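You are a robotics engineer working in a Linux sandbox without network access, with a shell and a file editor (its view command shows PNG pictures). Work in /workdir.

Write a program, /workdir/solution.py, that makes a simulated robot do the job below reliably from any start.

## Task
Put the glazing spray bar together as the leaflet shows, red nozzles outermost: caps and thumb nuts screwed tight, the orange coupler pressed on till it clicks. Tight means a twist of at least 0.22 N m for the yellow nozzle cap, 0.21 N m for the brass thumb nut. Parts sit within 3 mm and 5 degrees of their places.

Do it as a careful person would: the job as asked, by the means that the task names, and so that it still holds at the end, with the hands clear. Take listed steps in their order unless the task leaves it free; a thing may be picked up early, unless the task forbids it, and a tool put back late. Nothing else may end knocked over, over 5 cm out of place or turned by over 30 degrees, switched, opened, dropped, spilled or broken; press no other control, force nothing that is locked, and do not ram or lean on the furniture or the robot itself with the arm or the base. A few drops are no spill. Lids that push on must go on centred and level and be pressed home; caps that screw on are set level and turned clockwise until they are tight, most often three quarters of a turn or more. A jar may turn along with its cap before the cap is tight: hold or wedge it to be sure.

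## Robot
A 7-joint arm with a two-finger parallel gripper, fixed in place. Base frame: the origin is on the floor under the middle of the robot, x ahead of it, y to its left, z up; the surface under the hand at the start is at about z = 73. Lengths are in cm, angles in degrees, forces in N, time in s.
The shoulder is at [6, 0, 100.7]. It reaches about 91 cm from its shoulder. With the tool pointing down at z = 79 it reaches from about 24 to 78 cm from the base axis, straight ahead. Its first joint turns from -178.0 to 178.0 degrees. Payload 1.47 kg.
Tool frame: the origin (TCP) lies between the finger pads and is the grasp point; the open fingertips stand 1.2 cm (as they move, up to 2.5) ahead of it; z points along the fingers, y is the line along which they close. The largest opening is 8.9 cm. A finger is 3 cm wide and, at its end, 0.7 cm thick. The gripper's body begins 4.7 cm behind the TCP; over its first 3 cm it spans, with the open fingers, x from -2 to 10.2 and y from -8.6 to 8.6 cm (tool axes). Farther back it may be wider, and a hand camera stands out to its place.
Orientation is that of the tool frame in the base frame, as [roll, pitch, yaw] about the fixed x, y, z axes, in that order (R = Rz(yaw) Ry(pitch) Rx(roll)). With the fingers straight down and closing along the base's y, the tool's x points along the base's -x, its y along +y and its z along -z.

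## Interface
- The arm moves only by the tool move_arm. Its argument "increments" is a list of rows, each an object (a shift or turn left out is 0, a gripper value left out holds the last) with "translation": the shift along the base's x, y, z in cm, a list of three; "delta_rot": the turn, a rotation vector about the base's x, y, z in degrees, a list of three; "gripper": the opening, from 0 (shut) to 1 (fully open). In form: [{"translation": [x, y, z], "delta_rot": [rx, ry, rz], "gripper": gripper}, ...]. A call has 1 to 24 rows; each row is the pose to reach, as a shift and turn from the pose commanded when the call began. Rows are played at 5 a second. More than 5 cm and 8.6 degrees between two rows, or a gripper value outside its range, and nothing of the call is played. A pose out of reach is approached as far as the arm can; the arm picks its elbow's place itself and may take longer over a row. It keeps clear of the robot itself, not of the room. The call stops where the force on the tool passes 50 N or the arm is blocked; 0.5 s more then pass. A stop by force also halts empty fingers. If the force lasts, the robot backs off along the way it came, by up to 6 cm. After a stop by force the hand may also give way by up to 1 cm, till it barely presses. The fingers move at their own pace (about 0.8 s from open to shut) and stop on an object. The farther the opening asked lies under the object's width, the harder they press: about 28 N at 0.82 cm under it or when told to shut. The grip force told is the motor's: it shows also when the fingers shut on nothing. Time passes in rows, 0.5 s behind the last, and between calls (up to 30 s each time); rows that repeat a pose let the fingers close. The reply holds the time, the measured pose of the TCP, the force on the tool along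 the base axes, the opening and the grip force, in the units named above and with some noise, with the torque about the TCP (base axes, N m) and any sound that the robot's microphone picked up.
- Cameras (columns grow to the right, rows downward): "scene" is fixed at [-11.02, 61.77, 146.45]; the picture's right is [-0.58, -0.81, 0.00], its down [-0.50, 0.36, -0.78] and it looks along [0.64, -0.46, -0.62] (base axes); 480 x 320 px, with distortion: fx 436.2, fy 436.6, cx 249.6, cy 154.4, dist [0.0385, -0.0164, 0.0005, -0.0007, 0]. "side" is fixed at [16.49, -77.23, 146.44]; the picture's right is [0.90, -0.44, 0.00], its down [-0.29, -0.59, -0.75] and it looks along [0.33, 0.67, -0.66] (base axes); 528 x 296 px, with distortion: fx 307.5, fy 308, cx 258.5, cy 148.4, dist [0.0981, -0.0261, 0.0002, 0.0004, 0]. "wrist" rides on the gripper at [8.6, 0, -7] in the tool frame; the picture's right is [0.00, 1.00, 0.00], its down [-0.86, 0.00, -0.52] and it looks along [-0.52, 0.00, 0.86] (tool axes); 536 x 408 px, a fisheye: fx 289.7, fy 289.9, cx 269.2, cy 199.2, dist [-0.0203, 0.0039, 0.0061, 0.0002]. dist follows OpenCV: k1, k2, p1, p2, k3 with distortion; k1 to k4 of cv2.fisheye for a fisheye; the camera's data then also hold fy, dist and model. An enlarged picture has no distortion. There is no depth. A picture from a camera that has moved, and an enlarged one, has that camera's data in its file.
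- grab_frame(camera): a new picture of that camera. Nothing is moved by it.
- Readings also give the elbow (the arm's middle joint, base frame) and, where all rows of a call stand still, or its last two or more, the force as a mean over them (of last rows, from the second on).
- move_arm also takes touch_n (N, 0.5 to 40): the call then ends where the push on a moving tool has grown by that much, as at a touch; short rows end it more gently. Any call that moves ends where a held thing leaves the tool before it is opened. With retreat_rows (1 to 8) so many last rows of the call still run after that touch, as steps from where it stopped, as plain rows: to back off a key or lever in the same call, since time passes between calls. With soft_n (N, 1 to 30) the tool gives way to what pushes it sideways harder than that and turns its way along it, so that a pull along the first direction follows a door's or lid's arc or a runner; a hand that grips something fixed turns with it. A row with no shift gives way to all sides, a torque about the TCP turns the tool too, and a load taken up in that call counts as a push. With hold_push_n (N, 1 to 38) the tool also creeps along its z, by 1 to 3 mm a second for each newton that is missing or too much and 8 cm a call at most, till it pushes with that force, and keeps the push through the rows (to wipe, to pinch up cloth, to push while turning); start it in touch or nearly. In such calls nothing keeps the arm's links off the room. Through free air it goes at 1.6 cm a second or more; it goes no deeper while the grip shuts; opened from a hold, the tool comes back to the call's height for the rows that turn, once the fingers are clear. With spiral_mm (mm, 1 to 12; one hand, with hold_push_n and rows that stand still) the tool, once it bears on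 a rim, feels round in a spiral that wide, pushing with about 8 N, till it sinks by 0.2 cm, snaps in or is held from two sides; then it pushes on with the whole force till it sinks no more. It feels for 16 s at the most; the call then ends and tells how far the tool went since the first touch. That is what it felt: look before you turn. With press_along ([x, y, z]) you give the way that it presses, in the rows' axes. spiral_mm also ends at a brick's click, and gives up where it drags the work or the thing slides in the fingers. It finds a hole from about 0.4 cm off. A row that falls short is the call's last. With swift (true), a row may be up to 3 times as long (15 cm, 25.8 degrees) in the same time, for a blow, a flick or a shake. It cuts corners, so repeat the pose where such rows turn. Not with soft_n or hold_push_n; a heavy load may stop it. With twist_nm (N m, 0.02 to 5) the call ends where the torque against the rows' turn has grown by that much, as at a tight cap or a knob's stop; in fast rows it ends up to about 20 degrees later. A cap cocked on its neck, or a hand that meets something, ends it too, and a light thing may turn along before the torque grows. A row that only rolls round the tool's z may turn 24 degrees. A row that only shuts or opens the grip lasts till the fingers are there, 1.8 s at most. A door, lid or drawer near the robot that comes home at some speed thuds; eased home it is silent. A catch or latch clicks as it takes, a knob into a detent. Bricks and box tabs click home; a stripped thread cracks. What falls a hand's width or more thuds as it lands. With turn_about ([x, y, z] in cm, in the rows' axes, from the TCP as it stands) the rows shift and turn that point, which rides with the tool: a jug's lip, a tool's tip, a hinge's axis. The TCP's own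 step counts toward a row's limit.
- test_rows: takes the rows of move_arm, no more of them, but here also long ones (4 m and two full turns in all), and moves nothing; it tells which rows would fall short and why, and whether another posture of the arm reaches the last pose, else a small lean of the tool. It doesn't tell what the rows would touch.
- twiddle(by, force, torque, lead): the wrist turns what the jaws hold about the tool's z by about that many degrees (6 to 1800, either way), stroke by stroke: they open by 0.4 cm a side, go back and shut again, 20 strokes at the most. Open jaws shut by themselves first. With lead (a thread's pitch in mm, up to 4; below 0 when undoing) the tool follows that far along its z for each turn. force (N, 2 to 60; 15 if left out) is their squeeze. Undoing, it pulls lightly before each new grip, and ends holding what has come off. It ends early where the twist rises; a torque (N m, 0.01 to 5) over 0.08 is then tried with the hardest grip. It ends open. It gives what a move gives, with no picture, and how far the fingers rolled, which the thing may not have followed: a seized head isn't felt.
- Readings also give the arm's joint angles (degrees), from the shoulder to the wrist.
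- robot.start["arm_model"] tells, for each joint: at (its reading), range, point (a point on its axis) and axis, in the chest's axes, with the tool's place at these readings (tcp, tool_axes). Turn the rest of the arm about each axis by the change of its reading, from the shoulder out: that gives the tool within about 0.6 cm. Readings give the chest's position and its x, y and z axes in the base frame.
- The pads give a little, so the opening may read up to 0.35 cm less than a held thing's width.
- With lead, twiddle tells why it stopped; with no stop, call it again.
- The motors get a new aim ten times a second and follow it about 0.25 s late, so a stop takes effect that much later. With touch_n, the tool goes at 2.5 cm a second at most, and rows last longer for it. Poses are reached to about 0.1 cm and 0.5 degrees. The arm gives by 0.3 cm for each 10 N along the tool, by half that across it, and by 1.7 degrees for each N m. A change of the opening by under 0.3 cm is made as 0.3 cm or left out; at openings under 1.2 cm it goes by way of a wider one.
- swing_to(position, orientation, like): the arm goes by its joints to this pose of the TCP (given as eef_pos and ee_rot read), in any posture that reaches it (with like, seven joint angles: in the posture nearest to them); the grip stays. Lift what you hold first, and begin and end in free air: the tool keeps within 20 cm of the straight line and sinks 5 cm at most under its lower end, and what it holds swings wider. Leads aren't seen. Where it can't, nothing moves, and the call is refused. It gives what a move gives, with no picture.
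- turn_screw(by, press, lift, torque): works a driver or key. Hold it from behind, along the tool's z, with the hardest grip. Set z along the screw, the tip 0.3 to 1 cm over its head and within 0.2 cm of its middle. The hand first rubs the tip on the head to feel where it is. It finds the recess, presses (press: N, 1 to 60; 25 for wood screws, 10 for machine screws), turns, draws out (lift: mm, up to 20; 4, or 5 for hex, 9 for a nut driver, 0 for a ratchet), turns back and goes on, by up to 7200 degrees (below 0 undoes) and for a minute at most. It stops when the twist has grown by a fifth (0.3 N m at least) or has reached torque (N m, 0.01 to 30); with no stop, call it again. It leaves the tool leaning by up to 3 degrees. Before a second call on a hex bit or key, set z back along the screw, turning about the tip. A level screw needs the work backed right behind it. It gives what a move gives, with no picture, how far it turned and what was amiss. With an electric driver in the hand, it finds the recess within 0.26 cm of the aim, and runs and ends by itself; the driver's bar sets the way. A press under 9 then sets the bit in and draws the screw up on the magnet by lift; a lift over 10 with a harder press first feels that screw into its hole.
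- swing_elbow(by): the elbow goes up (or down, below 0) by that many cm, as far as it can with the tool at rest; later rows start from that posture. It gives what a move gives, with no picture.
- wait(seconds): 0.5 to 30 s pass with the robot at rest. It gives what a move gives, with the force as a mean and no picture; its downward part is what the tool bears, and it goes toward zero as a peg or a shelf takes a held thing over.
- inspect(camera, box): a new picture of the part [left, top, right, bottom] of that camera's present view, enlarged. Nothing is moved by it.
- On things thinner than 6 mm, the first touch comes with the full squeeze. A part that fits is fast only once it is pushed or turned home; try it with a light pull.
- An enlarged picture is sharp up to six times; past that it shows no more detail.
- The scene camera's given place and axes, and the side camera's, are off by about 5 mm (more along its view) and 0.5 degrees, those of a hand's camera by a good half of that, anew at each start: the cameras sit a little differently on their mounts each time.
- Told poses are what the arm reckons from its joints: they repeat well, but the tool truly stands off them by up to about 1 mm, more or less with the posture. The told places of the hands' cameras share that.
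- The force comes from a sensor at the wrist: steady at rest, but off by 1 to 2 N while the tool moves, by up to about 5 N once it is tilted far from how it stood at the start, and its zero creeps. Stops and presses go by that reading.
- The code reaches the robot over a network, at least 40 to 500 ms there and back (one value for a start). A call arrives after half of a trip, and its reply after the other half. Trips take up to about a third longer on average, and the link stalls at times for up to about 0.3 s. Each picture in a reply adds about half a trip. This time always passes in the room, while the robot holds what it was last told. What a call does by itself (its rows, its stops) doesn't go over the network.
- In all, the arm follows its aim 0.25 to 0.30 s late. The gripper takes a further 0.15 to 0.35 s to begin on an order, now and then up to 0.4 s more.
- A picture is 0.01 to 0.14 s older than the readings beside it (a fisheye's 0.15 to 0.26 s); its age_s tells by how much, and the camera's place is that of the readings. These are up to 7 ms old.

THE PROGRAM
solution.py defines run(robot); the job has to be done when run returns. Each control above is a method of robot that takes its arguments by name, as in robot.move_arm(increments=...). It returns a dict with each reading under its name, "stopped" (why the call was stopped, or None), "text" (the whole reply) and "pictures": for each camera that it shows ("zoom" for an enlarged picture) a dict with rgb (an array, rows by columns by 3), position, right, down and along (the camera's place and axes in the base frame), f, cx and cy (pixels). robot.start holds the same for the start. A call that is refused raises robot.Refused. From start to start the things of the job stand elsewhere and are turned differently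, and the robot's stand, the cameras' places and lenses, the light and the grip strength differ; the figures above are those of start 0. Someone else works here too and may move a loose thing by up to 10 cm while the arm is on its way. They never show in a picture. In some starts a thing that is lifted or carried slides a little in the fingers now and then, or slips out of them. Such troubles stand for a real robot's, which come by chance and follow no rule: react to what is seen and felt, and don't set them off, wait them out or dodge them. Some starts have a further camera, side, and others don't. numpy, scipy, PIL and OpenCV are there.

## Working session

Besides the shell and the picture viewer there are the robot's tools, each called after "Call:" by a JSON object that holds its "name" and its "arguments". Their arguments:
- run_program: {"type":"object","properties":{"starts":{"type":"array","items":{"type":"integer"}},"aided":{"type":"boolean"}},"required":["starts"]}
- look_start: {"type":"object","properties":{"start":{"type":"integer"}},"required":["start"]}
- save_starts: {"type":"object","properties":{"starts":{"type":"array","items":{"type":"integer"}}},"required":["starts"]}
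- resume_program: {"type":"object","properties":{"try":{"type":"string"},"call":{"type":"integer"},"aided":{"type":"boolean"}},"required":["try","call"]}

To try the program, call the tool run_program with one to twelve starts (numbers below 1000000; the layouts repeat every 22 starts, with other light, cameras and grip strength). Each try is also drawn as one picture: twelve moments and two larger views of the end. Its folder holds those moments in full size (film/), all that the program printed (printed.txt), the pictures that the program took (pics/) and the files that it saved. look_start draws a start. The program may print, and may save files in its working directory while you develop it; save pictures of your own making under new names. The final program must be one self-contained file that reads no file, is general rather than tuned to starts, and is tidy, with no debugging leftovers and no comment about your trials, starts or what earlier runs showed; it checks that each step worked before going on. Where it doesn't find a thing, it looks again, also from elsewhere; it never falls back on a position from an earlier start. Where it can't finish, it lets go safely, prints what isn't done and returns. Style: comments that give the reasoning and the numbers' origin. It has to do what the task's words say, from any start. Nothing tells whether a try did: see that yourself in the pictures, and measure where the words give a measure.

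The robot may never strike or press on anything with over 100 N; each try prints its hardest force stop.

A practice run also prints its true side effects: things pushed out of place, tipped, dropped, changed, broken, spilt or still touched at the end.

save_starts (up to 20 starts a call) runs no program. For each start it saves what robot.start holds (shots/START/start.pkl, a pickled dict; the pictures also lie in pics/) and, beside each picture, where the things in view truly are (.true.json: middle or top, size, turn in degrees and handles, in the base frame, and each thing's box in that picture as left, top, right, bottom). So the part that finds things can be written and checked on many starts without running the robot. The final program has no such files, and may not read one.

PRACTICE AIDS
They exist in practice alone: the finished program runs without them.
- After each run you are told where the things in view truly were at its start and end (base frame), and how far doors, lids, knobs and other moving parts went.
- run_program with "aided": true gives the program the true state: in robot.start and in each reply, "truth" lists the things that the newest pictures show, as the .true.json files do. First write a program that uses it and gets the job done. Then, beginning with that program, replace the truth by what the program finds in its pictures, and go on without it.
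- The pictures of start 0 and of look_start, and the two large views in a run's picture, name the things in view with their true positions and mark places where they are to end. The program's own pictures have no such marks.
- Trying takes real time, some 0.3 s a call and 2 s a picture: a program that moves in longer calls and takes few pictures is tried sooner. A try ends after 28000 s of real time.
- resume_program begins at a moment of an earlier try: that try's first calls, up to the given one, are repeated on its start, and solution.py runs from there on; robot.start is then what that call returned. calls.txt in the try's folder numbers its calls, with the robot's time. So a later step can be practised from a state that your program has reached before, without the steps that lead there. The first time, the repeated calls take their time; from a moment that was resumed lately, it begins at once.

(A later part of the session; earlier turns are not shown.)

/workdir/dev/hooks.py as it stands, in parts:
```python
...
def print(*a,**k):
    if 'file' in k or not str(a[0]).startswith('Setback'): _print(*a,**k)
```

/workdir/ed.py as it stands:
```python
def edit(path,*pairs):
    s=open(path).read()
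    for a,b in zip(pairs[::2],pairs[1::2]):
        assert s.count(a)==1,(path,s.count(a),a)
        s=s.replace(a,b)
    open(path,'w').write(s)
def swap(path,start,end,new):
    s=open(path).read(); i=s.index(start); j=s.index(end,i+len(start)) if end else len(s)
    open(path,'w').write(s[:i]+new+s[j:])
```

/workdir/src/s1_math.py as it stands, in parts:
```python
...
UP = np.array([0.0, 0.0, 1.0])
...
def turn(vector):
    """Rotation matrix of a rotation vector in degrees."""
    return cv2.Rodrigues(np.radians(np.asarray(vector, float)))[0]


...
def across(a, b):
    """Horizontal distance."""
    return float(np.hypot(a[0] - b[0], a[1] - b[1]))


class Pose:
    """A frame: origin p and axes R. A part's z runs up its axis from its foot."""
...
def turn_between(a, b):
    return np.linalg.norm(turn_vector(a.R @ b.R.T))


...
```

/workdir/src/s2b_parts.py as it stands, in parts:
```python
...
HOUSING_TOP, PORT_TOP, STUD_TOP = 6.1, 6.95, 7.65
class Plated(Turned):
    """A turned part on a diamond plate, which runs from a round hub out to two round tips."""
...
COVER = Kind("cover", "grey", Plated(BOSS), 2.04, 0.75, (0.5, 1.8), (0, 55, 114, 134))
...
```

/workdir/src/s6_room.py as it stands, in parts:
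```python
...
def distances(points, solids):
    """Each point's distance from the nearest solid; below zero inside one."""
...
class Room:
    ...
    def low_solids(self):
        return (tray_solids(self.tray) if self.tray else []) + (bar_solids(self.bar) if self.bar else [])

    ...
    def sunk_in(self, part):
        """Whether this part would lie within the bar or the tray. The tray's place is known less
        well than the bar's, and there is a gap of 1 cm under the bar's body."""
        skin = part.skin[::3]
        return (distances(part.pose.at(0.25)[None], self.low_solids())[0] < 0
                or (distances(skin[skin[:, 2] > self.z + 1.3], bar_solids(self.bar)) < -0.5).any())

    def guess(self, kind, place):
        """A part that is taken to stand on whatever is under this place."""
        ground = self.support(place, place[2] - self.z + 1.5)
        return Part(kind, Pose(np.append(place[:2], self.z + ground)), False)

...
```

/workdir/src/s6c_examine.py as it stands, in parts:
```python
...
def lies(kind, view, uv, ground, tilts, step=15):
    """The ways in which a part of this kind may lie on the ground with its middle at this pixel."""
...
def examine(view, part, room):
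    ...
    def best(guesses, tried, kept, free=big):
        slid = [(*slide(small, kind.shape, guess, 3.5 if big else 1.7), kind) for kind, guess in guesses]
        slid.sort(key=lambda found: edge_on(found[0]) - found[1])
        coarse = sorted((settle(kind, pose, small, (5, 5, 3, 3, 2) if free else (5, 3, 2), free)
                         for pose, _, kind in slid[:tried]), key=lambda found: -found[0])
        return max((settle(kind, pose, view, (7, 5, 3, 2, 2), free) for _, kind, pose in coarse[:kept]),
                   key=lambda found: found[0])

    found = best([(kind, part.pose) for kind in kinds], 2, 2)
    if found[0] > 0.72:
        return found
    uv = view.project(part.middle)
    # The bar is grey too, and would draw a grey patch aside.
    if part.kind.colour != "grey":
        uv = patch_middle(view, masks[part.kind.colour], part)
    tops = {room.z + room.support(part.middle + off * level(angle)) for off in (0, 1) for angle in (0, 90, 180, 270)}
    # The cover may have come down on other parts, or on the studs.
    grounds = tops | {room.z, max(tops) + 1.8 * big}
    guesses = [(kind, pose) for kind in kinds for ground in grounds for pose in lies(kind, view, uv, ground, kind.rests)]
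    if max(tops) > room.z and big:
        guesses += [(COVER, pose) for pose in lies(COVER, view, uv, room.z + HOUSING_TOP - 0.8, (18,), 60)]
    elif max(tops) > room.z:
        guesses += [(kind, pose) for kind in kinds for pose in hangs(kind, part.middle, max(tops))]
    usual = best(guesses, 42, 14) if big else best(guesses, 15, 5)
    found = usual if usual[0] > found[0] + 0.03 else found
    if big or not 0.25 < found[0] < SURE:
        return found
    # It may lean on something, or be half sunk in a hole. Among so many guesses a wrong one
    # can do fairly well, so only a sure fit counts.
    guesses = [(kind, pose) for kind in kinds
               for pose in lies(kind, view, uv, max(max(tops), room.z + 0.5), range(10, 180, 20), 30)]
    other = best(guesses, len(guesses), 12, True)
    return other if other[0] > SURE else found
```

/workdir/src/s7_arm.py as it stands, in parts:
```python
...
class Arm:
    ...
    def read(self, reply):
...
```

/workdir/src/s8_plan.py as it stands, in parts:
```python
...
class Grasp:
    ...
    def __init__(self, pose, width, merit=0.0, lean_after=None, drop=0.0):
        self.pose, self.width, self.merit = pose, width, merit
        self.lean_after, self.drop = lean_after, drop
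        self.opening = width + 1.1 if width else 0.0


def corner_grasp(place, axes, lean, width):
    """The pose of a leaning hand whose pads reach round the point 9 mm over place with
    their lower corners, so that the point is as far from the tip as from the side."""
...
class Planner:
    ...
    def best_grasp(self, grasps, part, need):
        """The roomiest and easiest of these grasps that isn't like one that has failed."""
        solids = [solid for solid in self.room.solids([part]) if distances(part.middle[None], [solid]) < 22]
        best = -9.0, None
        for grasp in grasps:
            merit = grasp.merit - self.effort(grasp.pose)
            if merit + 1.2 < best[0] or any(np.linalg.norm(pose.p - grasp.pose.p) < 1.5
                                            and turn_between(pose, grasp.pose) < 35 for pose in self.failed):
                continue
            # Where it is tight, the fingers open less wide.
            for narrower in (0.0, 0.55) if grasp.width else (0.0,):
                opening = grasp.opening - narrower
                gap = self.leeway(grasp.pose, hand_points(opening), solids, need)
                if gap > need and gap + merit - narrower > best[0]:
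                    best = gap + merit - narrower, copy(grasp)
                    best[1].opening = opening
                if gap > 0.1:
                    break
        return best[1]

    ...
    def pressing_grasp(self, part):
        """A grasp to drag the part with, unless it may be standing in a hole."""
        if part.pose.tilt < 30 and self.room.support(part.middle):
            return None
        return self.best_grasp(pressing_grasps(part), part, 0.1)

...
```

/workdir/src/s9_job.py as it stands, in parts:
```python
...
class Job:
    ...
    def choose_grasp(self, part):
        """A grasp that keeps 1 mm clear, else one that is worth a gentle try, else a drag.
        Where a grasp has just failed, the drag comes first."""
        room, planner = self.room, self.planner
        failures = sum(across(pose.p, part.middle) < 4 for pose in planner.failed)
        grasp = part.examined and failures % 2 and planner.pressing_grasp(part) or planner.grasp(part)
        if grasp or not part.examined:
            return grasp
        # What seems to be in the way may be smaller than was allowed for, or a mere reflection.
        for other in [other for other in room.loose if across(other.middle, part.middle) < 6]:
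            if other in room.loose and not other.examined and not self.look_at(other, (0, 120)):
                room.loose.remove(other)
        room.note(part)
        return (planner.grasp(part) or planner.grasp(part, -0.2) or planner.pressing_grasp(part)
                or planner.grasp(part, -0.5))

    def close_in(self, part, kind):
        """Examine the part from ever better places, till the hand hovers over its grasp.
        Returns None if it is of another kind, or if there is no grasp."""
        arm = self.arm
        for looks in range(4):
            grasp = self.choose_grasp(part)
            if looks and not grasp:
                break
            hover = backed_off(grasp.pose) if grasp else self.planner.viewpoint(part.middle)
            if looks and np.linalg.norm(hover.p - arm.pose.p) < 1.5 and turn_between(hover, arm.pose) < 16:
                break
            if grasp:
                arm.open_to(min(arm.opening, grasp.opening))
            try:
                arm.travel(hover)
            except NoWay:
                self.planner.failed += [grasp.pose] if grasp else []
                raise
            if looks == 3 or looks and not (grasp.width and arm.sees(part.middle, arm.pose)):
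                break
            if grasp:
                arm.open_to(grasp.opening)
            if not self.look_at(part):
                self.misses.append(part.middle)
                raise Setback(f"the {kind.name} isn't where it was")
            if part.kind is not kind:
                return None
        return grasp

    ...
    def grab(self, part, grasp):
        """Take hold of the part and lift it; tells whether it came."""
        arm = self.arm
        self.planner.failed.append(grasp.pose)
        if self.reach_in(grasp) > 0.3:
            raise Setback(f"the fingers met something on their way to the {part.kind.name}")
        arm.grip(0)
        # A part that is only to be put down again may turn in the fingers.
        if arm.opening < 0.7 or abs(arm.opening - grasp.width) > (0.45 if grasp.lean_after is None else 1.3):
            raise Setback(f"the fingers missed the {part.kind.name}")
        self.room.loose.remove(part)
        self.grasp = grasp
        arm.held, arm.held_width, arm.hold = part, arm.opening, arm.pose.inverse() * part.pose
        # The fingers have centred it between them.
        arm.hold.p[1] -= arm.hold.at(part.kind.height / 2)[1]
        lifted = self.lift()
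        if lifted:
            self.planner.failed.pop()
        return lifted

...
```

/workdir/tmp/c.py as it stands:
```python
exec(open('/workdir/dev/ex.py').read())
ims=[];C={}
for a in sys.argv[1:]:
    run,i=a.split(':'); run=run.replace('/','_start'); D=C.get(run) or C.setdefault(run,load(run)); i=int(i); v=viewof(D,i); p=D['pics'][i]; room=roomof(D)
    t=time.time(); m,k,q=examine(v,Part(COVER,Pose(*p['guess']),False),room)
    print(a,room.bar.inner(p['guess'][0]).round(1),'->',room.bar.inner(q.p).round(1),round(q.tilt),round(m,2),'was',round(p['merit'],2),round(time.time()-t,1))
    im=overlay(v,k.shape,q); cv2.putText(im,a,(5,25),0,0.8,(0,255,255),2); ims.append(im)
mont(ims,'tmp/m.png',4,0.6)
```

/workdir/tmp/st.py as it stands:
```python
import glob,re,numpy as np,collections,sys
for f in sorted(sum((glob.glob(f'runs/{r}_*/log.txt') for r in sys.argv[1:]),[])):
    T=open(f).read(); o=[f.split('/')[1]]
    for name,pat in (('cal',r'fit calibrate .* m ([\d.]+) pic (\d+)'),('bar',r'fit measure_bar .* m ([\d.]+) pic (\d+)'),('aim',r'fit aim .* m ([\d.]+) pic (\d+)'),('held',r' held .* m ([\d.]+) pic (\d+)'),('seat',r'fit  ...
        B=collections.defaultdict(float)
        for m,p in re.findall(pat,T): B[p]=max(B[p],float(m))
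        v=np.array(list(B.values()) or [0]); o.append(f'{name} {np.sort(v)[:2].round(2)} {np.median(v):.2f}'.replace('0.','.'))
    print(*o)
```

View /workdir/tmp/m.png

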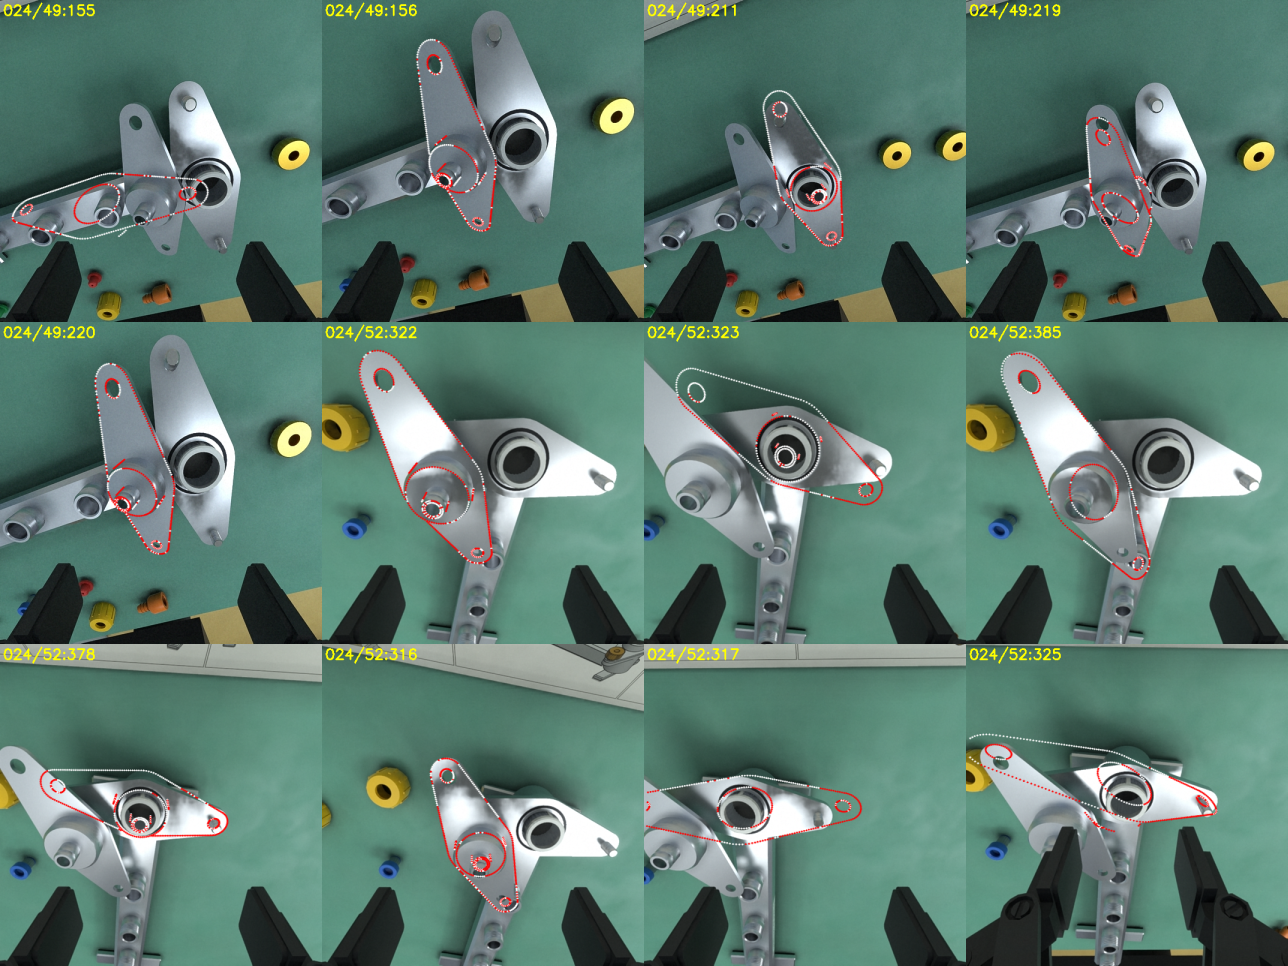

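```bash
cd /workdir && cat > tmp/p.py <<'E'
from ed import *
edit('src/s6c_examine.py','''    usual = best(guesses, 42, 14) if big else best(guesses, 15, 5)
''','''    usual = best(guesses, 42, 14) if big else best(guesses, 15, 5)
    if big:
        # It may lean in any way, and each fit takes it only so far from its guess.
        leaning = [Pose(usual[2].p + up * UP, usual[2].R @ turn([x, y, 0]))
                   for up, x, y in product((0, 0.8), (-18, 0, 18), (-18, 0, 18))]
        usual = max(usual, best([(COVER, pose) for pose in leaning], 18, 6), key=lambda found: found[0])
''')
E
python3 tmp/p.py; python3 tmp/c.py 024/50:288 024/50:289 024/50:303 024/50:304 024/50:305  024/52:385 024/52:316 024/49:211
```

```text
024/50:288 [ 5.9 -7.2  0. ] -> [ 6.8 -6.4  5.3] 126 0.45 was 0.5 5.4
024/50:289 [ 5.9 -7.2  0. ] -> [ 5.8 -6.9  2.9] 158 0.72 was 0.48 6.3
024/50:303 [ 5.9 -7.2  0. ] -> [ 5.7 -7.  -0.1] 14 0.5 was 0.58 6.5
024/50:304 [ 5.9 -7.2  0. ] -> [ 5.8 -6.9  2.9] 159 0.73 was 0.47 6.2
024/50:305 [ 5.9 -7.2  0. ] -> [ 3.5 -7.1  5.8] 107 0.42 was 0.51 6.1
024/52:385 [ 3.4 -1.7  4.5] -> [ 1.2 -4.4  9.5] 124 0.5 was 0.65 6.0
024/52:316 [-0.  -5.1  6.1] -> [ 2.1 -4.8  7.5] 5 0.77 was 0.47 6.8
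024/49:211 [ 0.  -1.7  6.1] -> [-0.  -0.1  6.3] 19 0.53 was 0.53 5.9
```

View /workdir/tmp/m.png

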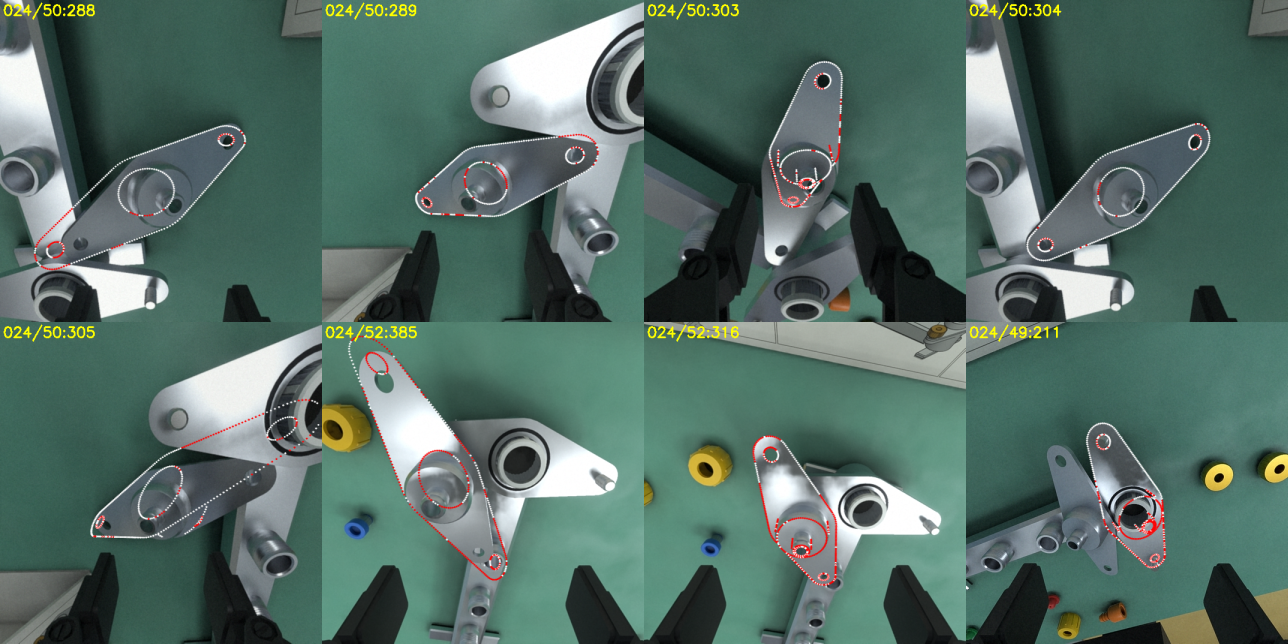

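```bash
cd /workdir && cat > tmp/p.py <<'E'
from ed import *
swap('src/s6c_examine.py','''    if big:
        # It may lean in any way''','''    found = usual if''','''    for _ in range(2 * big):
        # It may lean in any way, and each fit takes it only so far from its guess. Its plate
        # looks the same with the boss on the other side.
        faces = usual[2], usual[2] * Pose(0.5 * UP, turn([0, 180, 0]))
        leaning = [(COVER, face * Pose(np.zeros(3), turn([x, y, 0])))
                   for face, x, y in product(faces, (-18, 0, 18), (-18, 0, 18))]
        usual = max(usual, best(leaning, 18, 8), key=lambda found: found[0])
''')
edit('src/s6c_examine.py','''        guesses += [(COVER, pose) for pose in lies(COVER, view, uv, room.z + HOUSING_TOP - 0.8, (18,), 60)]
''','''        guesses += [(COVER, pose) for over in (1.5, 5.0) for pose in lies(COVER, view, uv, room.z + over, (20,), 60)]
''','''    if max(tops) > room.z and big:
''','''    if big:
''')
E
python3 tmp/p.py; python3 tmp/c.py 024/50:288 024/50:289 024/50:303 024/50:304 024/50:305  024/52:385 024/52:316 024/49:211 024/49:155 024/49:219 024/49:156 024/52:322;  grep 'examine cover' runs/024_start49/log.txt | head -6 | cut -c1-150;  grep 'examine cover' runs/024_start50/log.txt | sed -n '4,22p' | cut -c38-150
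```

```text
024/50:288 [ 5.9 -7.2  0. ] -> [ 5.9 -6.7  2.5] 23 0.82 was 0.5 8.1
024/50:289 [ 5.9 -7.2  0. ] -> [ 5.8 -6.8  2.5] 22 0.77 was 0.48 8.0
024/50:303 [ 5.9 -7.2  0. ] -> [ 5.9 -6.8  2.5] 23 0.83 was 0.58 7.8
024/50:304 [ 5.9 -7.2  0. ] -> [ 5.9 -6.7  2.5] 23 0.82 was 0.47 8.2
024/50:305 [ 5.9 -7.2  0. ] -> [ 5.8 -6.8  2.5] 22 0.77 was 0.51 8.2
024/52:385 [ 3.4 -1.7  4.5] -> [ 2.  -4.   9.1] 135 0.48 was 0.65 8.2
024/52:316 [-0.  -5.1  6.1] -> [ 2.2 -4.8  7.4] 5 0.77 was 0.47 8.8
024/49:211 [ 0.  -1.7  6.1] -> [-0.1 -0.6  6.2] 12 0.53 was 0.53 7.9
024/49:155 [ 3.4 -1.7  4.5] -> [ 6.2 -2.   9. ] 105 0.49 was 0.48 7.8
024/49:219 [ 3.4 -1.7  4.5] -> [ 4.2 -0.1  5.5] 21 0.86 was 0.54 8.4
024/49:156 [3.4 1.7 4.5] -> [ 4.2 -0.1  5.5] 21 0.84 was 0.49 8.1
024/52:322 [ 3.4 -1.7  4.5] -> [ 2.2 -4.7  7.5] 5 0.73 was 0.49 8.4
 examine cover [51.00 -45.05 73.04 t0.0 y140] -> cover [51.03 -45.37 72.96 t0.3 y143] m 0.862 pic 39 0.2s
 examine cover [56.95 -13.55 73.04 t0.0 y104] -> cover [53.56 -16.18 75.73 t114.8 y137] m 0.541 pic 53 4.1s
 examine cover [56.95 -13.55 73.04 t0.0 y104] -> cover [56.06 -12.97 77.37 t131.4 y119] m 0.549 pic 54 4.6s
 examine cover [56.95 -13.55 73.04 t0.0 y104] -> cover [55.07 -13.63 76.04 t157.8 y-86] m 0.663 pic 55 4.5s
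 examine cover [55.07 -13.63 76.04 t157.8 y-86] -> cover [55.19 -13.65 76.26 t157.1 y-82] m 0.78 pic 56 0.1s
 examine cover [33.84 -44.72 76.27 t154.8 y-31] -> cover [33.65 -44.58 72.94 t0.2 y144] m 0.823 pic 58 3.7s
0 y84] -> cover [62.53 -9.32 76.46 t146.4 y92] m 0.767 pic 62 4.4s
6.4 y92] -> cover [62.38 -9.41 76.52 t148.3 y92] m 0.79 pic 63 0.1s
0 y84] -> cover [62.36 -9.40 76.45 t149.5 y94] m 0.686 pic 77 4.4s
49.5 y94] -> cover [62.79 -7.93 78.02 t123.1 y99] m 0.661 pic 78 4.4s
23.1 y99] -> cover [63.20 -7.34 75.99 t112.4 y67] m 0.733 pic 79 3.9s
12.4 y67] -> cover [62.72 -8.40 75.87 t141.2 y66] m 0.494 pic 80 4.1s
12.4 y67] -> cover [63.21 -8.54 76.15 t136.6 y70] m 0.791 pic 81 3.9s
6.6 y70] -> cover [63.22 -8.61 76.19 t136.8 y70] m 0.816 pic 82 0.2s
.0 y0] -> cover [57.11 -14.31 81.68 t107.7 y144] m 0.565 pic 93 5.4s
.0 y0] -> cover [54.86 -16.59 81.19 t139.4 y-90] m 0.486 pic 94 5.6s
.0 y0] -> cover [56.38 -12.96 75.97 t112.7 y-143] m 0.509 pic 95 6.4s
.0 y0] -> cover [53.98 -17.00 81.70 t7.2 y88] m 0.414 pic 96 6.6s
.0 y0] -> cover [57.67 -17.25 75.92 t106.0 y58] m 0.42 pic 97 5.1s
.0 y0] -> cover [50.57 -15.61 75.90 t110.4 y-151] m 0.336 pic 98 4.9s
.0 y0] -> cover [57.96 -17.07 75.94 t108.4 y64] m 0.514 pic 99 4.9s
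.0 y0] -> cover [46.47 -12.62 75.91 t118.5 y132] m 0.381 pic 100 5.0s
.0 y0] -> cover [57.62 -10.27 82.39 t109.4 y-142] m 0.646 pic 101 6.0s
09.4 y-142] -> cover [64.09 -7.12 75.98 t112.7 y95] m 0.657 pic 105 4.5s
2.7 y95] -> cover [66.06 -6.97 75.90 t108.6 y113] m 0.47 pic 106 4.9s
```

```bash
cd /workdir && cat > tmp/p.py <<'E'
from ed import *
edit('src/s6c_examine.py','''        # It may lean in any way, and each fit takes it only so far from its guess. Its plate
        # looks the same with the boss on the other side.
        faces = usual[2], usual[2] * Pose(0.5 * UP, turn([0, 180, 0]))
        leaning = [(COVER, face * Pose(np.zeros(3), turn([x, y, 0])))
                   for face, x, y in product(faces, (-18, 0, 18), (-18, 0, 18))]
''','''        # It may lean in any way, and each fit takes it only so far from its guess.
        leaning = [(COVER, usual[2] * face * Pose(np.zeros(3), turn([x, y, 0])))
                   for face, x, y in product(faces, (-18, 0, 18), (-18, 0, 18))]
''','''    found = best([(kind, part.pose) for kind in kinds], 2, 2)
''','''    # The cover's plate looks the same with the boss on its other side.
    faces = [Pose(np.zeros(3))] + big * [Pose(Plated.THICK * UP, turn([0, 180, 0]))]
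    found = best([(kind, part.pose * face) for kind in kinds for face in faces], 2, 2)
''')
E
python3 tmp/p.py; python3 tmp/c.py 024/49:39 024/49:53 024/49:54 024/49:55 024/49:56 024/49:58 024/50:62 024/50:63 024/50:77 024/50:78 024/50:79 024/50:80 024/50:81 024/50:101 024/50:105 024/50:106
```

```text
024/49:39 [-26.6  -2.    0. ] -> [-26.9  -2.1  -0.1] 0 0.86 was 0.86 0.2
024/49:53 [ 4.9 -8.   0. ] -> [ 4.8 -6.1  2.7] 23 0.73 was 0.54 8.9
024/49:54 [ 4.9 -8.   0. ] -> [ 4.9 -6.1  2.8] 23 0.86 was 0.55 8.8
024/49:55 [ 4.9 -8.   0. ] -> [ 4.8 -6.1  2.8] 23 0.79 was 0.66 8.1
024/49:56 [ 4.8 -6.1  3. ] -> [ 4.8 -6.   2.8] 23 0.82 was 0.78 0.2
024/49:58 [-26.3  15.1   3.2] -> [-26.2  15.3  -0.1] 0 0.82 was 0.82 8.6
024/50:62 [ 10.4 -11.    0. ] -> [ 10.5 -10.    3.2] 147 0.77 was 0.77 9.0
024/50:63 [ 10.5 -10.    3.2] -> [10.4 -9.9  3.3] 148 0.79 was 0.79 0.3
024/50:77 [ 10.4 -10.7   0. ] -> [10.4 -9.8  3.2] 150 0.69 was 0.69 9.8
024/50:78 [  8.7 -12.3   3.2] -> [ 17.6 -14.9   4.5] 129 0.53 was 0.66 9.0
024/50:79 [  9.2 -11.3   4.8] -> [ 12.7 -10.1   2.2] 65 0.38 was 0.73 9.3
024/50:80 [  9.9 -11.6   2.7] -> [ 11.3 -10.7   3. ] 136 0.8 was 0.49 11.3
024/50:81 [  9.9 -11.6   2.7] -> [ 11.4 -10.5   2.9] 137 0.79 was 0.79 8.4
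024/50:101 [ 5.8 -4.2  4.5] -> [ 2.2 -3.1  5.4] 13 0.61 was 0.65 7.6
024/50:105 [ 8.7 -5.3  9.1] -> [ 9.2 -2.8  4.1] 113 0.37 was 0.66 8.2
024/50:106 [ 10.6 -13.1   2.7] -> [ 6.2 -7.   3.7] 144 0.4 was 0.47 8.5
```

View /workdir/tmp/m.png

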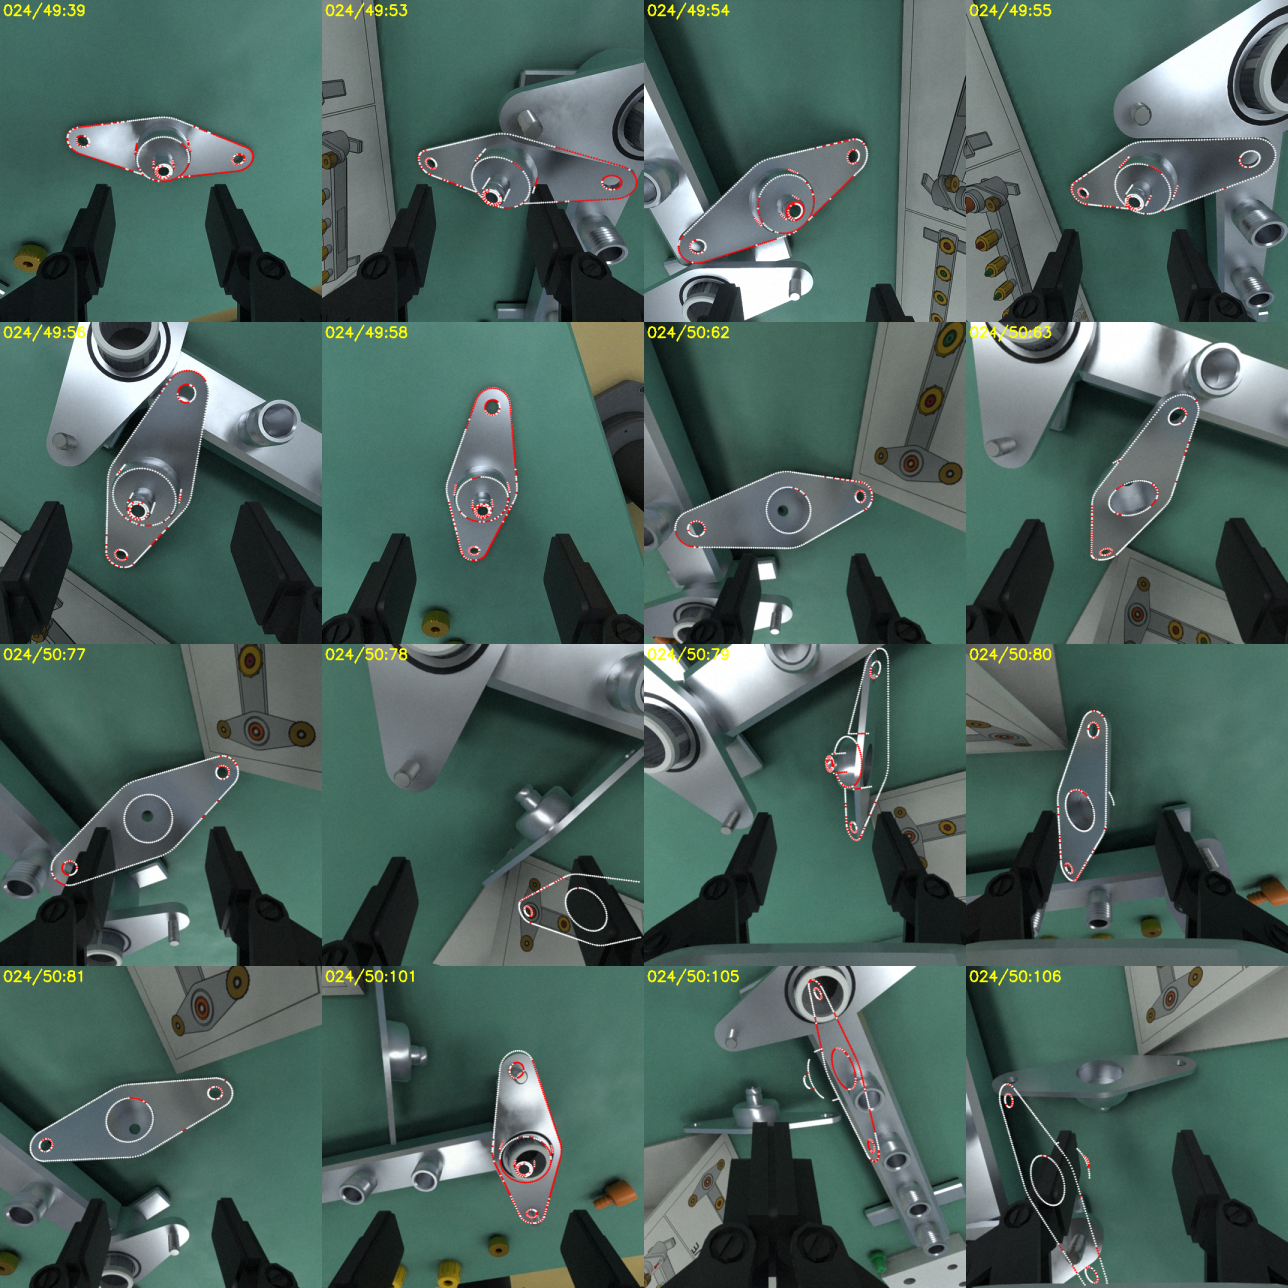

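```bash
cd /workdir && cat > tmp/p.py <<'E'
from ed import *
edit('src/s9_job.py','''        Where a grasp has just failed, the drag comes first."""
        room, planner = self.room, self.planner
        failures = sum(across(pose.p, part.middle) < 4 for pose in planner.failed)
        grasp = part.examined and failures % 2 and planner.pressing_grasp(part) or planner.grasp(part)
''','''        Where a grasp has just failed close by the bar or the tray, the drag comes first."""
        room, planner = self.room, self.planner
        fumbled = any(last.width and across(last.pose.p, part.middle) < 4 for last in planner.failed[-1:])
        cramped = part.examined and distances(part.skin, room.low_solids()).min() < 2
        grasp = fumbled and cramped and planner.pressing_grasp(part) or planner.grasp(part)
''',"self.planner.failed += [grasp.pose] if grasp else []","self.planner.failed += [grasp] if grasp else []")
s=open('src/s9_job.py').read(); print(s.count("self.planner.failed.append(grasp.pose)")); open('src/s9_job.py','w').write(s.replace("self.planner.failed.append(grasp.pose)","self.planner.failed.append(grasp)"))
edit('src/s8_plan.py','''            if merit + 1.2 < best[0] or any(np.linalg.norm(pose.p - grasp.pose.p) < 1.5
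                                            and turn_between(pose, grasp.pose) < 35 for pose in self.failed):
''','''            if merit + 1.2 < best[0] or any(map(grasp.resembles, self.failed)):
''','''        self.opening = width + 1.1 if width else 0.0
''','''        self.opening = width + 1.1 if width else 0.0

    def resembles(self, other):
        return np.linalg.norm(self.pose.p - other.pose.p) < 1.5 and turn_between(self.pose, other.pose) < 35
''')
E
python3 tmp/p.py; grep -n 'failed' src/*.py dev/*.py | cut -c1-140
python3 build.py dev/spy.py dev/hooks.py dev/full.py && python3 -c "import solution"
```

```text
2
src/s8_plan.py:120:        self.setbacks, self.failed = 0, []
src/s8_plan.py:144:        """The roomiest and easiest of these grasps that isn't like one that has failed."""
src/s8_plan.py:149:            if merit + 1.2 < best[0] or any(map(grasp.resembles, self.failed)):
src/s9_job.py:260:        Where a grasp has just failed close by the bar or the tray, the drag comes first."""
src/s9_job.py:262:        fumbled = any(last.width and across(last.pose.p, part.middle) < 4 for last in planner.failed[-1:])
src/s9_job.py:291:                self.planner.failed += [grasp] if grasp else []
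src/s9_job.py:315:        self.planner.failed.append(grasp)
src/s9_job.py:329:            self.planner.failed.pop()
src/s9_job.py:335:        self.planner.failed.append(grasp)
2203 lines
```

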